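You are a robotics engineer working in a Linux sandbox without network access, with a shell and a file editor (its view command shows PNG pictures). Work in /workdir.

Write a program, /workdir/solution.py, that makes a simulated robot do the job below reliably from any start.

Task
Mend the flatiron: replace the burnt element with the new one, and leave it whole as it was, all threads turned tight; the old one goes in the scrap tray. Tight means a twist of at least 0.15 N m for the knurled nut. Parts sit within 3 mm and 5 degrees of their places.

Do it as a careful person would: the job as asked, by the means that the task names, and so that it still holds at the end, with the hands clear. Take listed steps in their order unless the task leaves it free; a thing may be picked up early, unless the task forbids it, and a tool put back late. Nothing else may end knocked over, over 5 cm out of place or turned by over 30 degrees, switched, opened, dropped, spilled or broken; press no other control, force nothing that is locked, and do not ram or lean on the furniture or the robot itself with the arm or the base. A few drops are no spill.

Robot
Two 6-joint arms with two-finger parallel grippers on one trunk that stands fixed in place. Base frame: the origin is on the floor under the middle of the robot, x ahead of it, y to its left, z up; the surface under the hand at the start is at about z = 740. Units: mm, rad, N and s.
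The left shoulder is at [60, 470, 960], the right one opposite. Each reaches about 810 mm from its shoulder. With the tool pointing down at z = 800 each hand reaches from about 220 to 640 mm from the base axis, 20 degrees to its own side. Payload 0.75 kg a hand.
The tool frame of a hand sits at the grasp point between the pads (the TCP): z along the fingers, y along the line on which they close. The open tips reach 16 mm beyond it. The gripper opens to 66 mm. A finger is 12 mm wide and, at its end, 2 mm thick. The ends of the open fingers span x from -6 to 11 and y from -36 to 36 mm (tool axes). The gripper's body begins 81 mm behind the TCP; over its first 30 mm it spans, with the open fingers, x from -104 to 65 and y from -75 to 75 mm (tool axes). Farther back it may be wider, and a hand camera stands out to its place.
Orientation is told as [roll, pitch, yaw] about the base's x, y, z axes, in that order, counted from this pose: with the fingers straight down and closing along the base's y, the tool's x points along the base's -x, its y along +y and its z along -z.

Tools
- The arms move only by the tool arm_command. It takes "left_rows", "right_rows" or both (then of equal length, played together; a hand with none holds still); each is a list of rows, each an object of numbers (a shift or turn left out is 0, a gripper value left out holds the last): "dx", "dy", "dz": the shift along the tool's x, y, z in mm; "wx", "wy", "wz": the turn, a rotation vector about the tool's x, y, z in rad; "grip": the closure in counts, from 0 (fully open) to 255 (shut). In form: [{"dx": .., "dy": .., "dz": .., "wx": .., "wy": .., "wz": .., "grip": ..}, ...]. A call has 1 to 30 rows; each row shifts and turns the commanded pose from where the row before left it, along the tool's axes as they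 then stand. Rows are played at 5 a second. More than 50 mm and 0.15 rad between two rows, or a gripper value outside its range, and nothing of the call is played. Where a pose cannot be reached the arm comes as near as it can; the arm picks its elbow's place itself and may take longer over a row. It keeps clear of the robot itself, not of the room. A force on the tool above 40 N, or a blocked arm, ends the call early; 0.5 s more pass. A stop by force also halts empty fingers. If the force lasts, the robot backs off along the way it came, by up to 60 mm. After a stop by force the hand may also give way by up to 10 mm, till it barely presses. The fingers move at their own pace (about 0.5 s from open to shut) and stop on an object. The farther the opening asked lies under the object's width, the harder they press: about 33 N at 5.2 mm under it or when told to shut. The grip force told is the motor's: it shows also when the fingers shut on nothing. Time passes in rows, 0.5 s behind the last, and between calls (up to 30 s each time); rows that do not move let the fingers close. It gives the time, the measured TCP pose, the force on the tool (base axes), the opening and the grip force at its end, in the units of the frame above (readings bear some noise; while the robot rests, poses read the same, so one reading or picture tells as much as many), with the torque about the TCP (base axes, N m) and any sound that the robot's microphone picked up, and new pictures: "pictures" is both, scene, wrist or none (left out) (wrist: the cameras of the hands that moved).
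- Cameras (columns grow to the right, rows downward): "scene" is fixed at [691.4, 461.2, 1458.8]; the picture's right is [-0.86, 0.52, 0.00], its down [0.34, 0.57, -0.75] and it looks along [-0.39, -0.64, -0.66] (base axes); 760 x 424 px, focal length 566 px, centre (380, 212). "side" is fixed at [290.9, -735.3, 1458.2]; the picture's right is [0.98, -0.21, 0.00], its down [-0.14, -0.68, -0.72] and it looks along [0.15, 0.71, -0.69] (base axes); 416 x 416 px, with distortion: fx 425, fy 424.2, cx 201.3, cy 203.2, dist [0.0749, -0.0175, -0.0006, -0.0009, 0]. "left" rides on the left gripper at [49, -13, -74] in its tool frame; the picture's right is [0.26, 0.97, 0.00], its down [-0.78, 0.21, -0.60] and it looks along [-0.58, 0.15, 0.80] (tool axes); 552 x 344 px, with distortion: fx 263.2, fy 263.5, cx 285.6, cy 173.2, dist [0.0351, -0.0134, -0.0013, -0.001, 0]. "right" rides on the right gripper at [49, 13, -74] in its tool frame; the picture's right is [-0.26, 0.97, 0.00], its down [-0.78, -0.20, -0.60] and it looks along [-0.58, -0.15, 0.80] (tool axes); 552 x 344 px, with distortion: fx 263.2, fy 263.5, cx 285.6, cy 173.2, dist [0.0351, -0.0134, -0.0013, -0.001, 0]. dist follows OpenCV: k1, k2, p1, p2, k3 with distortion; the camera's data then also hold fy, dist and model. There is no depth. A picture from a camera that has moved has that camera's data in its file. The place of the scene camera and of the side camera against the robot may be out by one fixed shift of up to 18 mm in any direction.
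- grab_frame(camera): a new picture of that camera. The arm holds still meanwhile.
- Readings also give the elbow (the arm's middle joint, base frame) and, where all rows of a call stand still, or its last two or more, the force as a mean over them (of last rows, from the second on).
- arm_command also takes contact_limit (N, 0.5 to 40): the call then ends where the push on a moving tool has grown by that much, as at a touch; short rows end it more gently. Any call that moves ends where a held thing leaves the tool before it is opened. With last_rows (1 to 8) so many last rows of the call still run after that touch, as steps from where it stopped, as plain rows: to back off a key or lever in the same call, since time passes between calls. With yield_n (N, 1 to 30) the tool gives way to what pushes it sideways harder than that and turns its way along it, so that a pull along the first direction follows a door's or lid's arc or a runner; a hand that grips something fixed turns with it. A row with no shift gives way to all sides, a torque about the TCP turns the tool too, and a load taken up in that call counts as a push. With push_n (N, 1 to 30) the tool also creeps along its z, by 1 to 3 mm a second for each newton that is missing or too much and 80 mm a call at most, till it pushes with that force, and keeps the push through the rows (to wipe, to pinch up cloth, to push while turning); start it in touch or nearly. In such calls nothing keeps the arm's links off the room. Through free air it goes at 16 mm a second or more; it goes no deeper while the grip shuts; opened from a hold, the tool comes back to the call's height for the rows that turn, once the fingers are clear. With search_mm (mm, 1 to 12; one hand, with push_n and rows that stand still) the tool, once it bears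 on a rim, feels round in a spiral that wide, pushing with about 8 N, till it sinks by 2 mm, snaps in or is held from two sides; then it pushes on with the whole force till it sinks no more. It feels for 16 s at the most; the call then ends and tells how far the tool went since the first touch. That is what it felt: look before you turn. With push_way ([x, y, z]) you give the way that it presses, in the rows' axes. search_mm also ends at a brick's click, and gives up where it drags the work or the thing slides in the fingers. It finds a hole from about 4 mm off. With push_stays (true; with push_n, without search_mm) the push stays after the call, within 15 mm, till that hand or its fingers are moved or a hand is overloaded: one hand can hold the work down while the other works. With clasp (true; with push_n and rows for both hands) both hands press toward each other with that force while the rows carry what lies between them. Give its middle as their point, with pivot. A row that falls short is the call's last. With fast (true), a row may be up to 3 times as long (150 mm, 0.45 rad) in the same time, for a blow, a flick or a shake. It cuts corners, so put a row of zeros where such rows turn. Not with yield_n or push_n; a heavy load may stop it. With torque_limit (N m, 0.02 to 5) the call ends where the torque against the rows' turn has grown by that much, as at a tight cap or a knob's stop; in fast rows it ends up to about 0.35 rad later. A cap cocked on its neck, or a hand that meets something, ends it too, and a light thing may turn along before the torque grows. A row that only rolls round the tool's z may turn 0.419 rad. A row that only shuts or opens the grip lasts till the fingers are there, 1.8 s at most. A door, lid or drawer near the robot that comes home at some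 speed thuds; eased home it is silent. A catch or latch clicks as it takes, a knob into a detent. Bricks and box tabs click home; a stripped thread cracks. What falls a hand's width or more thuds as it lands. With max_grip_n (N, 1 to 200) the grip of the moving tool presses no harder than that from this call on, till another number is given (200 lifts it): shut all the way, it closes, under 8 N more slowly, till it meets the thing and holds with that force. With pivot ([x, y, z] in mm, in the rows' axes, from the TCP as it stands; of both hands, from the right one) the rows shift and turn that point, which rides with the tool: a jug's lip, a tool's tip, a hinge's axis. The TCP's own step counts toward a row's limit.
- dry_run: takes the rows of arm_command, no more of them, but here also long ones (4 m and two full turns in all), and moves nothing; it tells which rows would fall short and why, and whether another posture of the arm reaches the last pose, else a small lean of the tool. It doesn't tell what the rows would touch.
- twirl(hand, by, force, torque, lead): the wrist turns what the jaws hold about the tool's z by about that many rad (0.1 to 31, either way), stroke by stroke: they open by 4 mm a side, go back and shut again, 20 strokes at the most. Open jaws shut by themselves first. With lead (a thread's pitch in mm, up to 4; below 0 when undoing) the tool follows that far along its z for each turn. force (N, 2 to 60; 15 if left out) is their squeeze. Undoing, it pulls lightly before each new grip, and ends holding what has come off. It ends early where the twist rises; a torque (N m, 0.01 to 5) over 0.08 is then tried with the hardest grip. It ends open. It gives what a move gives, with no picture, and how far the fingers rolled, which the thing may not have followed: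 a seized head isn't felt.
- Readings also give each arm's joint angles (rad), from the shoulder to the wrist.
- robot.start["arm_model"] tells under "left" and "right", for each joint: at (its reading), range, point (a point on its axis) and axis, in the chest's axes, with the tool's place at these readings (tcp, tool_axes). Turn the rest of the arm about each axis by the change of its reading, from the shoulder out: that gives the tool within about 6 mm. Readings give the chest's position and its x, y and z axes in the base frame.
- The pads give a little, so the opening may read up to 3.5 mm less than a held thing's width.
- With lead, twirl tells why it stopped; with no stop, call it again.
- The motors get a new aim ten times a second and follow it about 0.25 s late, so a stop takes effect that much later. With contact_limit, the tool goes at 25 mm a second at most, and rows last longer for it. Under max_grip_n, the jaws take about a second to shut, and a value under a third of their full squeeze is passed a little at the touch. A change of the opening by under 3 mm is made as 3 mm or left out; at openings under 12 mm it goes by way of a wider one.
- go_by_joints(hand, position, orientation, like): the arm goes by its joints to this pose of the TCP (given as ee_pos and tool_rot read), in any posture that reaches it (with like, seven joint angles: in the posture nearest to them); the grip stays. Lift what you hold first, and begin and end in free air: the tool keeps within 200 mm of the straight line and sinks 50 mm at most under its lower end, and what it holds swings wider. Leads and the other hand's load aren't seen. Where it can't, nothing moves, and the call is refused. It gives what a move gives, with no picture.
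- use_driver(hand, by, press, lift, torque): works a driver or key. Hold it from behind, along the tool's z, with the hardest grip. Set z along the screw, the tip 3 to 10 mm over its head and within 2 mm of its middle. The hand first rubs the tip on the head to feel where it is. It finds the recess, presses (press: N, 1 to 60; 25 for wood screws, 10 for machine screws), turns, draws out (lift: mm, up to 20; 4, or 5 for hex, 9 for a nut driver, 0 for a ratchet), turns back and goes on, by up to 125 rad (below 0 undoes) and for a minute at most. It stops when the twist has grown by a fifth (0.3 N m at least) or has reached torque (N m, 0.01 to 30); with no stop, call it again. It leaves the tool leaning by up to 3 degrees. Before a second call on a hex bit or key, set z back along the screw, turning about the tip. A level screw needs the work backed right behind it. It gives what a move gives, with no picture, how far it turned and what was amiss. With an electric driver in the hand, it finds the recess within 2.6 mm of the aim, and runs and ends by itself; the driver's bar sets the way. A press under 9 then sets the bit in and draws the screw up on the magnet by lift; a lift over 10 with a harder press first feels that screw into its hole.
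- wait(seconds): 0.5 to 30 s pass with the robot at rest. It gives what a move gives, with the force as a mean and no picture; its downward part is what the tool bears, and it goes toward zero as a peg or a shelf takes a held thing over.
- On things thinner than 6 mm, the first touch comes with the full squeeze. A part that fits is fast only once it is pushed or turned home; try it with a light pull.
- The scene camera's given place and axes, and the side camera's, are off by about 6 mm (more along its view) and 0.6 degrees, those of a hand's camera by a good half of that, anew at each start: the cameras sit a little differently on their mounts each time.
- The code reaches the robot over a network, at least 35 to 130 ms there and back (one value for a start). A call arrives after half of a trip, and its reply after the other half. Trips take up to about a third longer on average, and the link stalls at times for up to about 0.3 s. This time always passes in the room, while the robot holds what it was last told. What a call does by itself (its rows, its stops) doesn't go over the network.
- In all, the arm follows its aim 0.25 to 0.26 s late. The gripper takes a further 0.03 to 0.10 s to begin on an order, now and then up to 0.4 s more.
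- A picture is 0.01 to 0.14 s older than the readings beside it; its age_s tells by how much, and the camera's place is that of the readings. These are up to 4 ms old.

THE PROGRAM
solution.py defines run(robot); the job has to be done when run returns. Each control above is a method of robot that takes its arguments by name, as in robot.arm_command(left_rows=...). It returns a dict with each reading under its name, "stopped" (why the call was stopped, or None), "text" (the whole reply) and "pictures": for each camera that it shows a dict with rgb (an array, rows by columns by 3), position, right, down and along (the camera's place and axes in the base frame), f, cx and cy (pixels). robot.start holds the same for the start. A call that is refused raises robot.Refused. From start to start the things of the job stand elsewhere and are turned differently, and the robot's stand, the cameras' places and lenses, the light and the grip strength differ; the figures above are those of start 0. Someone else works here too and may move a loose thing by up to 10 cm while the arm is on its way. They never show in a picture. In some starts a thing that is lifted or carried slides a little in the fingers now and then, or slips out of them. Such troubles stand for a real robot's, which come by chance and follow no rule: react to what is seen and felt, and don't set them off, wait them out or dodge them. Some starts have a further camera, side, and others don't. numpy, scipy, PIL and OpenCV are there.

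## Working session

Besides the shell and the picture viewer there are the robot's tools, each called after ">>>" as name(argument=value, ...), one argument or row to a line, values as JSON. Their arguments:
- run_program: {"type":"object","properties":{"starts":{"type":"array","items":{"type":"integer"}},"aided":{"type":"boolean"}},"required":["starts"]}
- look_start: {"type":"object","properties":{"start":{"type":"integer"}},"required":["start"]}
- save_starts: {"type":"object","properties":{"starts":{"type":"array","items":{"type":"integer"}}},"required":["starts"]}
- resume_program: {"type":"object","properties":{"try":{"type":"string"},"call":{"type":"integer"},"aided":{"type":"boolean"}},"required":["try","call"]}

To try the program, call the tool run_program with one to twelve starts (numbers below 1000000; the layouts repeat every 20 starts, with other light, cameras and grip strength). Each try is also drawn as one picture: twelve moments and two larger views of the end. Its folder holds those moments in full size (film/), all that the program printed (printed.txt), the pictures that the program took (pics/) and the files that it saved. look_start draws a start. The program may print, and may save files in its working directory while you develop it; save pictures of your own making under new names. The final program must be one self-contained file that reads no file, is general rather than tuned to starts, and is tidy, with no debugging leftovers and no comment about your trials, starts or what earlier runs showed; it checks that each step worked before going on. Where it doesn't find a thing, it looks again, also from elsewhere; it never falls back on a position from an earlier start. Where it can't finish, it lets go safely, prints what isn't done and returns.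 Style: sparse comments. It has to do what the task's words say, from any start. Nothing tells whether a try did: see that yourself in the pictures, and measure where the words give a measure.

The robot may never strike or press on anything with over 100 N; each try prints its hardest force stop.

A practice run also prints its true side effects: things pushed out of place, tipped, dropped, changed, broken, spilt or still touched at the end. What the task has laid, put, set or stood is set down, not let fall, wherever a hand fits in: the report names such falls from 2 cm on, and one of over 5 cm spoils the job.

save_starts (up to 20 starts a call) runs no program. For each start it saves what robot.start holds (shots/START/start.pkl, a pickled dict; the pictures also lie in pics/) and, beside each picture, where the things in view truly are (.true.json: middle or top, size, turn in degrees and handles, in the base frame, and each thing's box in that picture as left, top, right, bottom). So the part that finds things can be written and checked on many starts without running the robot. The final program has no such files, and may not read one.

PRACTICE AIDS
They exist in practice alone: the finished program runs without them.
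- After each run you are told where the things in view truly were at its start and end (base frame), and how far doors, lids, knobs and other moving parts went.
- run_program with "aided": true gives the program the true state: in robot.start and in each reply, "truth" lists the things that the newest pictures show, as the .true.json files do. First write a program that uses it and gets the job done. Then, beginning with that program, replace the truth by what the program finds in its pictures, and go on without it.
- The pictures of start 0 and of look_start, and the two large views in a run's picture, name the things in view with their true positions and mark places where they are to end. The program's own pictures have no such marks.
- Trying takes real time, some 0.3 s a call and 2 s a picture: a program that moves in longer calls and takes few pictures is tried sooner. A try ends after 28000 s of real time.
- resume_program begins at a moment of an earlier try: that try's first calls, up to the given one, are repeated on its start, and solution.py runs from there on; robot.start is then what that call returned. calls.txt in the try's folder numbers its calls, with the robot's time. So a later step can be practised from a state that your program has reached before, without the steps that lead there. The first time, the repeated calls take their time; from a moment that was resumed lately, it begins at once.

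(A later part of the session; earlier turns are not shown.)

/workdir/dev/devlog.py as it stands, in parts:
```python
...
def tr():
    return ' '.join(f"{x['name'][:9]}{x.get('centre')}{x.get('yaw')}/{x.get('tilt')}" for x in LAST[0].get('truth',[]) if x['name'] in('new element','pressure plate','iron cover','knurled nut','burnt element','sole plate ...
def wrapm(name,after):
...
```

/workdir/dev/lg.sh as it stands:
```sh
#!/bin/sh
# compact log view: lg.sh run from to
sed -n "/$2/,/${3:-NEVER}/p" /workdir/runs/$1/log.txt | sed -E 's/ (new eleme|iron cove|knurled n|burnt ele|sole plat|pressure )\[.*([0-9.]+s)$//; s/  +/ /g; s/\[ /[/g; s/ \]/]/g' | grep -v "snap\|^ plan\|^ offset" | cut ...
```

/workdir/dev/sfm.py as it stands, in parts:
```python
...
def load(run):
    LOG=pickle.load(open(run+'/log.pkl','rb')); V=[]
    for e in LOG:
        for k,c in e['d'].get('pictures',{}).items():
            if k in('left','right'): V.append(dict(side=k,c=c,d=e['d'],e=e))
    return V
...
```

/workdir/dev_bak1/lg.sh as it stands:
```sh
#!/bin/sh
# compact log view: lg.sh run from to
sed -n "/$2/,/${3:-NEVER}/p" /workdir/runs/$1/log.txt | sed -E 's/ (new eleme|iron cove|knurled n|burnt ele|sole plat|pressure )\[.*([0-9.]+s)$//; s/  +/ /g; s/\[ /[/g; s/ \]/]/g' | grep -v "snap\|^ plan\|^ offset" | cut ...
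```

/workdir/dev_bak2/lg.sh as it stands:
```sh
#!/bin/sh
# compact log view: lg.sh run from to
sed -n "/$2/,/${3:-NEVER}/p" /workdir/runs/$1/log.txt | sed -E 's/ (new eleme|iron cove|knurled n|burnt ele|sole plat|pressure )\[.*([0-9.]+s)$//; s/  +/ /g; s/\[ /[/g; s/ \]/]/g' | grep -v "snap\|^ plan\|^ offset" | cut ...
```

```bash
cd /workdir; f=runs/028_start301/log.txt; sed -n '766,1116p' $f | grep -E "search|refit|thread|trim|pull_tight" | sed -E 's/new eleme[^ ]* //; s/pressure \[[^ ]* //;s/burnt ele\[.*//; s/knurled n/n/g; s/iron cove/c/; s/  +/ /g; s/\[ /[/g' | cut -c1-175 | head -44; python3 - <<'E'
import pickle,numpy as np,glob
np.set_printoptions(precision=1,suppress=True,linewidth=170)
for s in (301,300,307):
    ck=pickle.load(open(f'runs/028_start{s}/ck_0.pkl','rb'))
    for a in ck['arms']: print(s,a['errors']*([57.3]*6+([1]*3+[57.3]*3)*2),a['expected'][12:15])
    print(ck['things']['sole']['pose'][:3,3])
E
```

```text
 search front nut [492, 494] True [281.86 -104.98 753.98 0.03 0.01 -90.35] 0.8 moved [-0.2 0.2 -0.6] 0.5s
 refit [498] True front nut 0.74/40 [80.8 -71.36 0.67 0.03 0.02 0. ] c[361,-38,804]-90/0 n[289,-106,760]168/0 n[406,114,760]-61/0 
 refit [505] True front nut 0.61/32 [79.63 -70.91 24.62 -0.26 -0.25 -0.08] c[361,-38,804]-90/0 n[290,-105,784]160/0 n[406,114,760]-61/0 
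 refit [509] True front nut 0.81/32 [76.17 -1.77 84.25 -0.23 4.34 -0.07] c[361,-38,804]-90/0 n[359,-103,844]160/1 n[406,114,760]-61/0 
 refit [510] True cover 0.96/72 [-0.76 -0.15 10.36 0. 0.02 0.43] c[361,-38,804]-90/0 n[359,-103,844]160/1 n[406,114,760]-61/0 
 trim [[0.13, -0.42, -1.26]]
 thread False 63.5s
 refit [523] True front nut 0.78/32 [75.48 0.73 83.86 -0. 0.75 0.21] c[361,-38,804]-90/0 n[362,-101,844]160/3 n[406,114,760]-61/0 
 refit [524] True cover 0.96/74 [-0.14 0.15 9.8 -0. -0. 0. ] c[361,-38,804]-90/0 n[362,-101,844]160/3 n[406,114,760]-61/0 
 trim [[-0.6, -2.29, -3.27]]
 thread False 63.0s
 refit [538] True front nut 0.84/32 [78.02 -1.38 83.02 -0.3 0.3 -0.21] c[361,-38,804]-90/0 n[360,-104,843]160/4 n[406,114,760]-61/0 
 refit [539] True cover 0.94/72 [-0.12 -0.17 10.14 0. 0.01 -0.02] c[361,-38,804]-90/0 n[360,-104,843]160/4 n[406,114,760]-61/0 
 trim [[-0.03, 0.25, -0.77]]
 thread False 54.5s
 refit [549] True front nut 0.84/32 [77.64 -1.15 84.22 -0.16 -0.04 0.08] c[361,-38,804]-90/0 n[360,-103,844]160/4 n[406,114,760]-61/0 
 refit [550] True cover 0.93/72 [-0.08 0.13 10.01 0. -0. 0. ] c[361,-38,804]-90/0 n[360,-103,844]160/4 n[406,114,760]-61/0 
 trim [[0.37, -1.77, -2.45]]
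 thread True 64.6s
 search cover [566, 568] True [353.46 -22.34 763.17 -0.18 0.25 -90.35] 0.91 moved [-0.1 1.1 -0.4] 1.2s
 refit [572] True cover 0.84/144 [0.01 -0.16 10.06 -0.19 0.25 0.16] c[361,-38,804]-90/0 n[360,-101,808]160/0 n[406,114,760]-61/0 
 pull_tight True 33.3s
 search rear nut [627, 629] True [399.07 115.04 753.91 -0. -0.01 -90.19] 0.72 moved [-0.2 0.1 -0.8] 0.4s
 refit [633] True rear nut 0.73/40 [-137.6 45.6 0.72 -0. -0. -0. ] c[360,-36,804]-91/0 n[360,-101,802]132/0 n[406,115,760]-61/0 
 refit [639] True rear nut 0.87/32 [-135.82 44.97 25.46 -0.04 -3.91 -0.02] c[360,-36,804]-91/0 n[360,-101,802]132/0 n[405,114,785]-65/0 sole plat[360,-37,779]-91/0 0.4s
 refit [643] True rear nut 0.78/31 [-78.63 -0.06 83.91 0.15 3.49 -0.21] c[360,-36,804]-91/0 n[360,-101,802]132/0 n[360,56,844]-65/4 
 refit [644] True cover 1.00/80 [-0.18 -0.2 10.07 -0.01 0.03 -0.66] c[360,-36,804]-91/0 n[360,-101,802]132/0 n[360,56,844]-65/4 
 trim [[-0.64, 0.41, -0.71]]
 thread True 21.5s
 search cover [661, 663] True [352.52 -21.92 763.32 0.15 -0.06 -90.7 ] 0.83 moved [-0.5 0.2 0. ] 2.1s
 refit [667] True cover 0.91/152 [-0.25 0.02 10.03 0.13 -0.03 0. ] c[360,-36,804]-90/0 n[360,-101,802]132/0 n[361,54,808]-66/0 
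 pull_tight False 62.6s
 search cover [723, 725] True [353.36 -25. 763.39 0.15 -0.15 -91.66] 0.88 moved [0.8 -3.3 0. ] 2.0s
 refit [729] True cover 0.90/150 [-0.02 0.23 9.76 0.13 -0.08 0.12] c[360,-39,804]-91/0 n[360,-104,802]132/0 n[362,51,802]-150/0 
 pull_tight True 45.1s
301 [ 0.9 -0.   0.5 -2.8  0.3  3.1 -1.9 -1.2  0.   0.3 -0.6 -0.2  4.  -0.4 -7.1  0.  -0.1  0.1] [ 4.4 -0.5 -7.2]
301 [-0.4  0.6 -0.   1.1  2.7 -5.   1.2  1.4 -0.1  0.4 -0.6 -0.1 -0.5  1.4  2.6  0.   0.   0.1] [-0.6  1.3  2.6]
[352.8 -23.1 753.4]
300 [-0.2  0.   0.3 -0.7  0.2  0.2  0.4 -0.9  1.4  0.1 -0.1  0.   0.8  2.3 -1.   0.2  0.4  0.5] [ 1.   2.2 -0.9]
300 [-0.   0.2 -0.2  1.4 -1.1  4.5  0.2  1.  -1.2  0.1 -0.2 -0.   0.9 -3.3 -2.2  0.3  0.  -0.1] [ 1.1 -3.4 -2.3]
[ 362.2 -121.2  752.7]
307 [ 0.9  0.1  0.6 -2.9  0.9 -2.6 -0.1 -2.6  1.8  0.4 -0.5 -0.2  1.8  1.9  0.7  0.4  0.  -0.2] [2.2 1.7 0.5]
307 [ 0.4 -0.3  0.2 -1.3  1.4 -0.6  0.7  2.4 -1.2  0.   0.   0.1  5.  -2.   0.6 -0.1  0.3  0. ] [ 5.2 -1.8  0.5]
[354.2  26.  753.1]
```

```bash
cd /workdir; W=150 dev/lg.sh 028_start301 "#511 " "#564 " | sed -E 's/ T \[[^]]*\]//; s/ [0-9]+s t=[0-9.]+//; s/ w [0-9. ]+$//' | grep -v refit; echo; f=runs/028_start254/log.txt; n=$(grep -n "  recover" $f | head -1| cut -d: -f1); sed -n "$((n-14)),$((n))p" $f | sed -E 's/ (new eleme|iron cove|knurled n|burnt ele|sole plat|pressure )\[.*([0-9.]+s)$//; s/  +/ /g;s/ [0-9]+s t=[0-9.]+//' | cut -c1-170
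```

```text
#511 4r r p [354.2 -101.3 841.7] e [0.2 0.1 0.7] [0.3 0. -0.2] F [-4. -4.3 0.4]
#512 2r r p [353.2 -102.1 834.1] e [-0.7 -0.7 0.2] [-0.3 -0.1 0.1] F [-0.6 -0.4 0.8]
#513 2r r p [354.1 -101.1 833.8] e [0.2 0.3 -0.1] [-0.1 -0.1 0.2] F [0.2 -0.6 1.8]
#514 2r r p [352.7 -102.9 833.5] e [-1.2 -1.5 -0.5] [-0.6 0.2 0.1] F [-0.8 -1.1 1.2]
#515 2r r p [352.5 -103. 833.1] e [-1.4 -1.6 -0.9] [-0.6 0.2 0.1] F [-2.4 -2.7 0.9]
#516 2r r p [352.8 -101.5 832.9] e [-1.1 -0.2 -1.] [-0.2 0.2 0.1] F [-1.4 -2.9 0.9]
#517 2r r p [354. -101.7 832.7] e [0. -0.3 -1.3] [-0.2 -0.3 0.1] F [-1.2 -1.9 0.6]
 trim [[0.13, -0.42, -1.26]]
#518 7r r p [355.6 -99.3 829.1] e [1.7 2.4 6.6] [0.6 -0.4 -0.1] F [-2.5 -4.3 12.1]
#519 30r r p [356.6 -97.1 828.9] e [2.7 4.6 6.5] [1.2 -0.3 -0.1] F [0.2 -1. 6.5]
 thread False 63.5s
#520 4r r p [356.3 -96.2 886.2] e [-0.4 0.9 -1.9] [0. -0. -0.] F [1. 1.6 -3.8]
#521 2r r p [353.6 -100.3 889.] e [-0.4 1.1 0.8] [0.2 -0. -0.2] F [4.2 5. -1.7]
#522 3r r p [354.6 -100. 858.3] e [0.7 1.3 -0.6] [0.6 -0.2 0.3] F [-0.1 -0.2 2.2]
#525 4r r p [355.3 -100.9 840.5] e [1.2 0.4 -0.4] [0.1 -0.1 0.1] F [0.1 -0.2 1.2]
#526 2r r p [354.1 -100.5 833.] e [0. 0.8 -0.9] [-0. 0.2 -0.] F [-0.5 -1.5 1.4]
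#527 2r r p [352.9 -102.6 832.2] e [-1.2 -1.3 -1.7] [-0.6 0.5 -0.] F [-1.4 -2.5 0.]
#528 2r r p [353.1 -102.3 832.2] e [-1. -1. -1.7] [-0.5 0.5 0.] F [-1.8 -1.7 0.3]
#529 2r r p [354.6 -101. 831.1] e [0.5 0.4 -2.8] [-0.2 0.2 -0.2] F [1.4 1.2 0.3]
#530 2r r p [354.2 -100.5 830.3] e [0.1 0.8 -3.6] [-0.1 -0. -0.3] F [0.6 1.4 -0.3]
#531 2r r p [353.6 -103.3 830.6] e [-0.6 -2. -3.3] [-0.9 0.2 -0.3] F [-2.7 -3.7 -0.5]
 trim [[-0.6, -2.29, -3.27]]
#532 6r r p [355.2 -101. 829.4] e [1.7 2.3 7.] [0.5 -0.4 0.1] F [-2.5 -1.9 10.6]
#533 30r r p [355.5 -99.4 829.1] e [1.9 3.9 6.8] [0.6 -0.9 0.1] F [-1.8 -0.1 8.6]
#534 2r r p [355.5 -99.5 829.2] e [2. 3.8 6.8] [0.8 -0.6 0.2] F [-0.3 -0.6 11.7]
 thread False 63.0s
#535 4r r p [356.6 -96.5 882.1] e [1. 3. 0.8] [0.2 0.2 0.1] F [-0.1 0.9 -2.7]
#536 2r r p [356.1 -100.6 883.3] e [2. 0.7 1.9] [0.1 -0.2 -0.1] F [4.1 5.9 -1.1]
#537 3r r p [352.6 -102.1 856.9] e [-1.5 -0.8 -2.] [0.1 0.1 -0.2] F [1.4 0.1 1.8]
#540 4r r p [353. -101.5 840.8] e [-0.9 1. -0.3] [0.2 0.3 -0.2] F [-0.7 -0.3 1.5]
#541 2r r p [353.5 -101.4 835.] e [-0.3 1.1 0.8] [0.2 0.2 -0.] F [1.4 0.5 1.8]
#542 2r r p [353.6 -103.4 833.3] e [-0.2 -0.8 -0.8] [-0.2 0.1 0.2] F [0.7 0.2 1.]
#543 2r r p [353.8 -102.3 833.4] e [-0.1 0.2 -0.8] [0. -0.1 0.1] F [-0.5 -0.5 0.6]
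 trim [[-0.03, 0.25, -0.77]]
#544 7r r p [354.6 -101.1 829.] e [0.9 1.2 6.4] [0.4 -0.3 0.1] F [-1.4 -0.9 15.1]
#545 28r r p [354.9 -99.6 828.8] e [1.1 2.7 6.2] [0.5 -0.6 0.2] F [-0.5 -1.1 9.]
 thread False 54.5s
#546 4r r p [353.3 -102.5 881.2] e [-1.6 -2.9 -0.4] [-0.2 0. -0.1] F [0.3 0.2 -3.1]
#547 2r r p [353.9 -100.7 881.1] e [0.1 0.6 -0.5] [-0.1 -0.2 -0.1] F [-3.6 -4.4 0.1]
#548 3r r p [352.6 -101.7 858.3] e [-1.3 -0.4 -0.8] [-0.2 0.1 0.] F [0.7 0.9 1.8]
#551 4r r p [353.9 -99.7 841.4] e [-0.1 0.1 0.2] [0.3 0.3 -0.2] F [0.3 1. 1.6]
#552 2r r p [354.7 -99.2 834.7] e [0.8 0.6 0.5] [0.2 -0.3 0.2] F [1.2 0.3 1.2]
#553 2r r p [353.4 -100.3 832.7] e [-0.5 -0.5 -1.5] [-0.3 0. 0.2] F [0.7 -0.1 0.1]
#554 2r r p [352.3 -99.7 832.7] e [-1.7 0.2 -1.5] [-0. 0.3 -0.] F [-0.7 -0.7 0.2]
#555 2r r p [354.1 -99.1 832.6] e [0.2 0.7 -1.6] [0.1 -0.2 -0.] F [0.2 0. 0.6]
#556 2r r p [354.4 -99.4 832.5] e [0.5 0.5 -1.6] [0. -0.3 -0.] F [0.1 -0.4 1.2]
#557 2r r p [354.2 -101.4 831.7] e [0.3 -1.5 -2.4] [-0.7 -0.3 -0.1] F [-1.8 -3.7 0.3]
 trim [[0.37, -1.77, -2.45]]
#558 6r r p [354.3 -101.1 829.2] e [0.1 0.3 6.5] [0.1 0.1 0.5] F [-4.5 -5.4 12.7]
#559 28r r p [352.7 -99.4 821.4] e [-1.5 1.9 -1.3] [0.1 0.1 0.2] F [-0.6 0.1 5.3]
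 thread True 64.6s
#560 3r r p [352.8 -99.3 821.4] e [0.1 0.1 4.] [0. 0. 0.] F [-4.5 -5.3 10.6]
#561 1r r p [353.5 -98.8 817.5] e [0.8 0.7 0.1] [-0. -0.2 0.1] F [1. 0.9 1.6]
#562 5r r p [352.9 -93.8 861.7] e [-0.1 1.3 -0.7] [0.3 0.1 -0.2] F [0.6 1.1 -3.]
 release 5.3s
#563 2r r p [353. -93.1 884.6] e [0.1 0.7 -0.] [0.2 -0.2 0.2] F [1.6 1.3 -2.3]
#564 13r r p [301.7 -32. 900.7] e [0.4 -0.6 -0.7] [-0.3 0.2 0.2] F [-3.2 -5. -0.6]

#178 2r l p [ 464.4 -116.4 840.9] e [0.9 1.8 0.4] [-0.1 0.1 -0.1] F [-5.4 6.1 1.3] T [-0.06 0.06 -0.11] w 42.0 0.0 
#179 2r l p [ 464.8 -116.5 840.2] e [ 1.3 1.6 -0.3] [-0.1 0.1 -0.2] F [-4.9 5.7 2.2] T [-0.07 0.06 -0.1 ] w 42.0 0.0 
#180 2r l p [ 463.5 -117.7 838.2] e [-0.1 0.4 -2.3] [ 0.5 -0.1 0.2] F [ 4.3 -3.8 -3.3] T [-0.05 0.03 0.05] w 42.0 0.1 
 approach 14.9s
#181 1r l p [ 463.3 -117.8 838.6] e [-0.3 0.3 -1.9] [0.4 0.2 0.3] F [ 2.8 -3.3 1.2] T [-0.29 0.03 0.06] w 18.4 33.0 
 clasp 5.8s
#182 6r l p [ 462.8 -118.3 845.2] e [-0.5 -0.4 -7.7] [0.2 0.1 0. ] F [ 8.9 -8.8 -7.9] T [-0.04 -0.07 0.08] w 18.4 33.1 
#183 6r l p [ 462. -117.2 844.4] e [ -1.3 0.7 -22.7] [ 1.1 -0. -0.1] F [ 15.1 -16.7 -11.3] T [-0.25 -0.26 0.14] w 18.4 33.2 
#184 24r l p [ 462.3 -116.1 850.7] e [ -1. 1.7 -16.4] [ 1. 0.2 -0.2] F [ 6.3 -7.8 -9.4] T [-0.25 -0.1 -0.02] w 18.4 32.7 
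#185 2r l p [ 462.3 -116.1 850.7] e [ -1. 1.7 -16.4] [ 1. 0.2 -0.2] F [ 6.9 -8.9 -8.8] T [-0.17 -0.14 -0.05] w 18.4 33.3 
#186 4r l p [ 464.3 -117.8 841.2] e [0.9 0.3 2.6] [-0.4 0.3 0.1] F [-7.2 8.4 0.8] T [ 0.3 0.13 -0.18] w 18.4 32.8 
#187 1r l p [ 466.7 -118.7 842.8] e [ 3.3 -0.6 4.2] [-0.8 -0.5 0.2] F [-1.1 0.7 0.8] T [ 0. 0. -0.11] w 41.6 0.0 
#188 5r l p [467.1 -78.9 865.8] e [1.5 0.7 1. ] [-0.4 -0.5 0.1] F [ 5.4 -5.2 -2.5] T [ 0.01 -0.04 0.1 ] w 41.6 0.1 
 release 6.2s
 recover 21.3s
```

```bash
cd /workdir && ls dev tmp | head -100 && wc -l dev/*.py
```

```text
dev:
a_geom.py
b_arm.py
b_arm0.py
base0.py
c_shapes.py
c_vision.py
d_bench.py
devlog.py
e1.py
e10.py
e11.py
e12.py
e13.py
e14.py
e15.py
e2.py
e3.py
e4.py
e5.py
e6.py
e7.py
e8.py
e9.py
f_job.py
final.sh
fing.py
fit.py
fit2.py
fric.py
full.py
g_run.py
h.py
jt.py
lg.sh
lm.py
mk.sh
mont.py
ortho.py
plot.py
prof.py
q.py
sfm.py
sub.py
t.py

tmp:
a.png
cal1.pkl
cal22.pkl
f1
f1.py
f2
f2.py
f3.py
f4.py
f5.py
final.py
fing.pkl
kf.py
kf2.py
kf3.py
lint.py
m.png
o0
o1
o2
p.py
p1.py
p1.txt
p2.py
p2.txt
p3.py
p4.py
p5.py
plan.py
prof
s1.py
s10.py
s2.py
s5.py
s6.py
s7.py
s8.py
s9.py
scenes0.png
scenes1.png
sl.py
sole.pkl
tq.py
true1.pkl
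true22.pkl
v1.py
v2.py
v3.py
v4.py
   153 dev/a_geom.py
   202 dev/b_arm.py
    76 dev/b_arm0.py
    38 dev/base0.py
   193 dev/c_shapes.py
   317 dev/c_vision.py
   176 dev/d_bench.py
    93 dev/devlog.py
    26 dev/e1.py
    12 dev/e10.py
    21 dev/e11.py
    26 dev/e12.py
    23 dev/e13.py
     3 dev/e14.py
    10 dev/e15.py
    19 dev/e2.py
    18 dev/e3.py
    16 dev/e4.py
    28 dev/e5.py
    25 dev/e6.py
    40 dev/e7.py
    30 dev/e8.py
    32 dev/e9.py
   603 dev/f_job.py
    20 dev/fing.py
    30 dev/fit.py
    43 dev/fit2.py
    39 dev/fric.py
     1 dev/full.py
    13 dev/g_run.py
    95 dev/h.py
     7 dev/jt.py
     9 dev/lm.py
    14 dev/mont.py
    22 dev/ortho.py
    13 dev/plot.py
    29 dev/prof.py
    21 dev/q.py
   100 dev/sfm.py
     8 dev/sub.py
     7 dev/t.py
  2651 total
```

```bash
cd /workdir && cat dev/a_geom.py dev/b_arm.py
```

```text
"""Replace the burnt element of a flatiron with two soft arms and their wrist cameras."""
import contextlib
import copy
import itertools
import math
from collections import namedtuple
from functools import partial

import cv2
import numpy as np
from scipy import ndimage, sparse, spatial
from scipy.spatial.transform import Rotation

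DOWN = np.diag([-1.0, 1.0, -1.0])
UP = np.array([0.0, 0.0, 1.0])


class Trouble(Exception):
    """A step did not work and could not be put right."""


class Slip(Trouble):
    """A step went wrong and can be tried again."""


# ---------------------------------------------------------------- geometry

def rot(v):
    return cv2.Rodrigues(np.asarray(v, float).reshape(3, 1))[0]


def rotvec(R):
    return Rotation.from_matrix(R[:3, :3]).as_rotvec()


def frame(p=(0, 0, 0), R=None):
    T = np.eye(4)
    T[:3, 3] = p
    if R is not None:
        T[:3, :3] = R
    return T


def flat(x, y, z, yaw):
    return frame((x, y, z), rot((0, 0, yaw)))


def inv(T):
    return frame(-T[:3, :3].T @ T[:3, 3], T[:3, :3].T)


def apply(T, pts):
    return np.asarray(pts, float) @ T[:3, :3].T + T[:3, 3]


def shifted(T, d):
    return frame(T[:3, 3] + d, T[:3, :3])


def raised(T, dz):
    return shifted(T, UP * dz)


def between(A, B, s):
    return frame(A[:3, 3] + s * (B[:3, 3] - A[:3, 3]), A[:3, :3] @ rot(s * rotvec(inv(A) @ B)))


def apart(A, B):
    """Distance and angle between two poses."""
    return np.linalg.norm(A[:3, 3] - B[:3, 3]), np.linalg.norm(rotvec(inv(A) @ B))


def yaw_of(T):
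    return math.atan2(T[1, 0], T[0, 0])


def wrap(a):
    return (a + math.pi) % (2 * math.pi) - math.pi


def unit(v):
    v = np.asarray(v, float)
    return v / np.linalg.norm(v, axis=-1, keepdims=True)


def twisted(T, d):
    return frame(T[:3, 3] + d[:3], rot(d[3:]) @ T[:3, :3])


def twist(T, ref):
    return np.r_[T[:3, 3] - ref[:3, 3], rotvec(T @ inv(ref))]


def spread(side, height, tilt, yaw):
    """How uncertain a pose is, in mm and degrees."""
    return np.r_[side, side, height, np.radians([tilt, tilt, yaw])]


def hand_pose(p, heading, pitch=0.0, roll=0.0):
    """Fingers down, camera looking along heading; pitch leans the fingers that way, roll sideways."""
    return frame(p, rot((0, 0, heading)) @ rot((roll, 0, 0)) @ rot((0, -pitch, 0)) @ DOWN)


def camera_pose(picture):
    axes = np.array([picture[k] for k in ("right", "down", "along")]).T
    return frame(picture["position"], Rotation.from_matrix(axes).as_matrix())


class Chain:
    """Kinematics of one arm, in the terms of its motor readings."""

    def __init__(self, start, side):
        m = start["arm_model"][side]
        chest = frame(start["chest position"], np.array(start["chest axes"], float).T)
        self.live = [j for j, a in enumerate(m["axis"]) if np.linalg.norm(a) > 0.5]
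        self.axes = unit(np.array(m["axis"])[self.live]) @ chest[:3, :3].T
        self.points = apply(chest, np.array(m["point"])[self.live])
        self.at = np.array(m["at"])[self.live]
        self.range = np.array(m["range"])[self.live]
        self.tool = chest @ frame(m["tcp"], Rotation.from_matrix(np.array(m["tool_axes"]).T).as_matrix())

    def altered(self, offsets, shoulder):
        """The same arm with its joints misread by the offsets and its shoulder shifted and turned."""
        other, pivot = copy.copy(self), frame(self.points[1])
        G = twisted(pivot, shoulder) @ inv(pivot)
        other.at, other.tool = self.at - offsets, G @ self.tool
        other.axes, other.points = self.axes @ G[:3, :3].T, apply(G, self.points)
        return other

    def links(self, q):
        T, axes, points = np.eye(4), [], []
        for a, c, d in zip(self.axes, self.points, q - self.at):
            axes.append(T[:3, :3] @ a)
            points.append(T[:3, :3] @ c + T[:3, 3])
            R = rot(a * d)
            T = T @ frame(c - R @ c, R)
        return T @ self.tool, np.array(axes), np.array(points)

    def fk(self, q):
        return self.links(q)[0]

    def ik(self, goal, q):
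        """Joint angles near q that give the pose, or None."""
        q = np.array(q, float)
        for _ in range(40):
            T, axes, points = self.links(q)
            err = np.r_[goal[:3, 3] - T[:3, 3], 200 * rotvec(goal @ inv(T))]
            if np.abs(err).max() < 2e-3:
                return q
            J = np.r_[np.cross(axes, T[:3, 3] - points).T, 200 * axes.T]
            step = np.linalg.solve(J.T @ J + np.eye(6), J.T @ err)
            q = np.clip(q + step * min(1.0, 0.5 / np.abs(step).max()), self.range[:, 0], self.range[:, 1])
        return None


# ---------------------------------------------------------------- the soft arm

class Arm:
    """One arm. Poses are corrected by its calibration; orders lead each joint through its friction."""
    BENT, STRETCHED = 0.64, 0.54
    SLACK = np.radians([0.07, 0.09, 0.1, 0.07, 0.07, 0.12])
    GIVE = np.radians([0, 0, 0.6, 0.8, 0.6, 0])  # for each N m of a load
    STRENGTH = 12.35  # N m that the shoulder can still raise
    # How far each joint rests from its order after a move down (row 0) or up (row 1) its range, and the scatter.
    TRAIL = np.radians([[0.08, 1.55, 0.9, 0.25, 0.25, 0], [-0.08, 0, 0.2, 0.12, 0, -0.2]])
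    SCATTER = np.radians([0.1, 0.2, 0.25, 0.2, 0.25, 0.22])

    def __init__(self, robot, side):
        self.robot, self.side = robot, side
        self.chain, self.load, self.hold = Chain(robot.start, side), None, None
        self.read(robot.start)
        self.told_mount = inv(self.told) @ camera_pose(robot.start["pictures"][side])
        self.expected = np.zeros(18)
        self.calibrate(self.expected)
        self.trail = self.TRAIL.copy()
        self.doubt = np.diag(np.r_[self.SCATTER, self.SCATTER, spread(3, 3, 0.3, 0.3)] ** 2)
        self.order = self.q - np.radians([-0.07, 0.45, 0.2, 0.15, 0.3, -0.15])
        self.aim = self.chain.fk(self.order)
        self.shoulder = self.chain.points[1]
        self.outward = np.sign(self.shoulder[1])
        self.rest = hand_pose((330, 420 * self.outward, 990), -0.6 * self.outward)
        self.resting = self.chain.ik(self.rest, self.q)

    def calibrate(self, errors):
        """Errors of the six joints, of the shoulder's place and of the camera's mount."""
        self.errors = errors
        self.real = self.chain.altered(errors[:6], errors[6:12])
        self.mount = twisted(np.eye(4), errors[12:]) @ self.told_mount

    def sway(self, q, point):
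        """How each of these errors shifts and turns a point that rides with the camera."""
        tool, axes, points = self.real.links(q)
        turns = lambda axes, at: np.c_[np.cross(axes, point - at), axes]
        base, hand = np.eye(3), tool[:3, :3].T
        return np.r_[turns(axes, points), np.c_[base, 0 * base], turns(base, points[1]),
                     np.c_[hand, 0 * hand], turns(hand, tool[:3, 3])].T

    def read(self, reply):
        self.reply = reply
        get = lambda name: reply[f"{self.side}_{name}"]
        self.q = np.array(get("joint angles"))[self.chain.live]
        self.tell(frame(get("ee_pos"), Rotation.from_euler("xyz", get("tool_rot")).as_matrix() @ DOWN))
        self.force, self.torque = np.array(get("force")), np.array(get("torque"))
        self.width, self.squeeze = get("gripper_width"), get("grip_force")

    def tell(self, pose):
        q = self.chain.ik(pose, self.q)
        self.told, self.q = pose, self.q if q is None else q
        if self.load:
            self.load.pose = self.pose @ self.hold

    @property
    def pose(self):
        return self.real.fk(self.q)

    def bearing(self, point):
        return math.atan2(point[1] - self.shoulder[1], point[0] - self.shoulder[0])

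    @property
    def weight(self):
        return self.load.shape.grip.weight if self.load else 0.0

    def moment(self, q, weight):
        """What the arm and a weight in its hand lay on the shoulder, in N m."""
        tool, _, points = self.real.links(q)
        radii = np.linalg.norm((np.array([points[2], points[4], tool[:3, 3]]) - self.shoulder)[:, :2], axis=1)
        return radii @ (8.3, 9.1, 3.9 + weight) / 1000

    def sag(self, q):
        tool, axes, points = self.real.links(q)
        sag = -self.weight * np.cross(axes, tool[:3, 3] - points)[:, 2] / 1000 * self.GIVE
        sag[1] = math.radians(0.2) * (self.moment(q, self.weight) - 8)
        return sag

    def reaches(self, pose, bent=BENT):
        if np.linalg.norm(pose[:3, 3] - 200 * pose[:3, 2] - self.shoulder) > 615:
            return False
        q = self.real.ik(pose, self.resting)
        return q is not None and q[2] > bent and q[1] < 1.17 and abs(q[3]) < 1.3 and q[4] > 0.3 and abs(q[5]) < 2.3

    def eased(self, pose):
        """The pose, leaned about the TCP as far as it takes to reach it."""
        axis = unit(np.cross(pose[:3, 3] - self.shoulder, UP))
        for lean in np.arange(0, 0.9, 0.03):
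            leaned = twisted(pose, np.r_[0, 0, 0, axis * lean])
            if self.reaches(leaned):
                return leaned
        return pose

    def send(self, rows, **options):
        reply = self.robot.arm_command(**{self.side + "_rows": rows}, **options)
        self.read(reply)
        if reply["stopped"]:
            self.aim, self.order = self.told, self.q
        if self.load and self.width < self.load.shape.grip.width - 6:
            thing, self.load = self.load, None
            raise Slip(f"the {thing.name} slipped out of the fingers")
        if reply["stopped"]:
            raise Slip(f"the {self.side} arm was stopped: {reply['stopped']}")

    def rows(self, order):
        aim = self.chain.fk(order)
        dist, angle = apart(self.aim, aim)
        rise = math.radians(np.clip((self.STRENGTH - self.moment(order, self.weight)) / 0.4, 0.5, 5))
        n = max(1, math.ceil(max(dist / 48, angle / 0.145, (self.order[1] - order[1]) / rise)))
        aims = [between(self.aim, aim, k / n) for k in range(n + 1)]
        steps = [inv(a) @ b for a, b in zip(aims, aims[1:])]
        self.aim, self.order = aim, order
        return [dict(zip(("dx", "dy", "dz", "wx", "wy", "wz"), map(float, np.r_[s[:3, 3], rotvec(s)]))) for s in steps]

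    def follow(self, path, free=True):
        """Leads the joints along a path from where they are; in free air it also learns their friction."""
        q, order, way, rows = self.q, self.order, np.zeros(6), []
        for want in path:
            go = np.abs(want - q) > self.SLACK
            way = np.where(go, np.sign(want - q), way)
            order = np.where(go, want - self.sag(want) - np.where(way > 0, self.trail[1], self.trail[0]), order)
            q = np.where(go, want, q)
            rows += self.rows(order)
        rows.append({})
        for i in range(0, len(rows), 30):
            self.send(rows[i:i + 30])
        if free:
            self.learn(way)

    def learn(self, way):
        """Shares out the miss of a move between the friction and the commanded pose, which is never told."""
        _, axes, points = self.chain.links(self.order)
        drift = np.linalg.pinv(np.r_[np.cross(axes, (400, 0, 900) - points).T, axes.T])
        H = np.c_[np.diag(way < 0), np.diag(way > 0), drift * np.abs(way)[:, None]]
        miss = self.q - self.order - self.sag(self.q) - np.where(way > 0, self.trail[1], self.trail[0])
        self.doubt += np.diag(np.r_[0.6 * np.tile(self.SCATTER, 2), spread(0.1, 0.1, 0.01, 0.01)] ** 2)
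        gain = self.doubt @ H.T @ np.linalg.inv(H @ self.doubt @ H.T + np.diag(self.SCATTER ** 2))
        change = gain @ np.clip(miss, -0.025, 0.025)
        self.doubt -= gain @ H @ self.doubt
        span = 3.5 * self.SCATTER
        self.trail = np.clip(self.trail + change[:12].reshape(2, 6), self.TRAIL - span, self.TRAIL + span)
        self.order = self.order + drift @ change[12:]
        self.aim = self.chain.fk(self.order)

    def move(self, goal, step=30.0, free=True, stir=0.0):
        """Straight move. The wrist makes up for big joints whose share is too small to shift them, and with
        stir it leads the fingers round a spiral that grows to that radius."""
        begin, q, path = self.pose, self.q, []
        dist, angle = apart(begin, goal)
        n = max(1, math.ceil(max(dist / step, angle / 0.1)))
        for k in range(1, n + 1):
            pose = between(begin, goal, k / n)
            want = self.real.ik(pose, q)
            if want is None or want[2] < min(self.STRETCHED, q[2] - 0.02):
                raise Slip(f"the {self.side} arm cannot reach {np.round(pose[:3, 3])}")
            want[:3] = np.where(np.abs(want - q) > self.SLACK, want, q)[:3]
            T, axes, points = self.real.links(want)
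            J = np.r_[np.cross(axes, T[:3, 3] - points).T[:2, 3:], 60 * axes.T[:, 3:]]
            aside = (pose - T)[:2, 3] + stir * k / n * (k < n) * np.array([math.cos(k), math.sin(k)])
            want[3:] += np.linalg.lstsq(J, np.r_[aside, 60 * rotvec(pose @ inv(T))], rcond=None)[0]
            q = want
            path.append(want)
        self.follow(path, free)

    def trim(self, goal, marks, within=0.3):
        """With the wrist alone, brings marks (tool frame) over the places that they have at goal."""
        for _ in range(5):
            T, axes, points = self.real.links(self.q)
            miss = (apply(goal, marks) - apply(T, marks))[:, :2]
            J = np.concatenate([np.cross(axes[3:], p - points[3:]).T[:2] for p in apply(T, marks)])
            turns = np.linalg.solve(J.T @ J + 64 * np.eye(3), J.T @ miss.ravel())
            if np.linalg.norm(miss, axis=1).max() < within or (np.abs(turns) < self.SLACK[3:]).all():
                break
            self.follow([self.q + np.r_[0, 0, 0, turns]])

    def settle(self, goal, side=0.6, height=1.2, tries=5):
        for _ in range(tries):
            self.move(goal)
            miss = self.pose[:3, 3] - goal[:3, 3]
            if np.hypot(*miss[:2]) < side and abs(miss[2]) < height and apart(self.pose, goal)[1] < 0.012:
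                break

    def relax(self):
        """Sets the orders midway in the joints' friction, so that the hand does not creep."""
        self.send(self.rows(self.q - self.sag(self.q) - self.trail.mean(0)))

    def roll(self, angle, rate=0.41):
        """Rows that turn the tool about its own axis."""
        n = math.ceil(abs(angle) / rate)
        self.aim = self.aim @ frame(R=rot((0, 0, angle)))
        self.order = self.chain.ik(self.aim, self.order)
        return [{"wz": angle / n}] * n

    def grip(self, width):
        self.send([jaws(width)])


def jaws(width):
    return {"grip": float(np.clip(255 * (1 - width / 66), 0, 255))}
```

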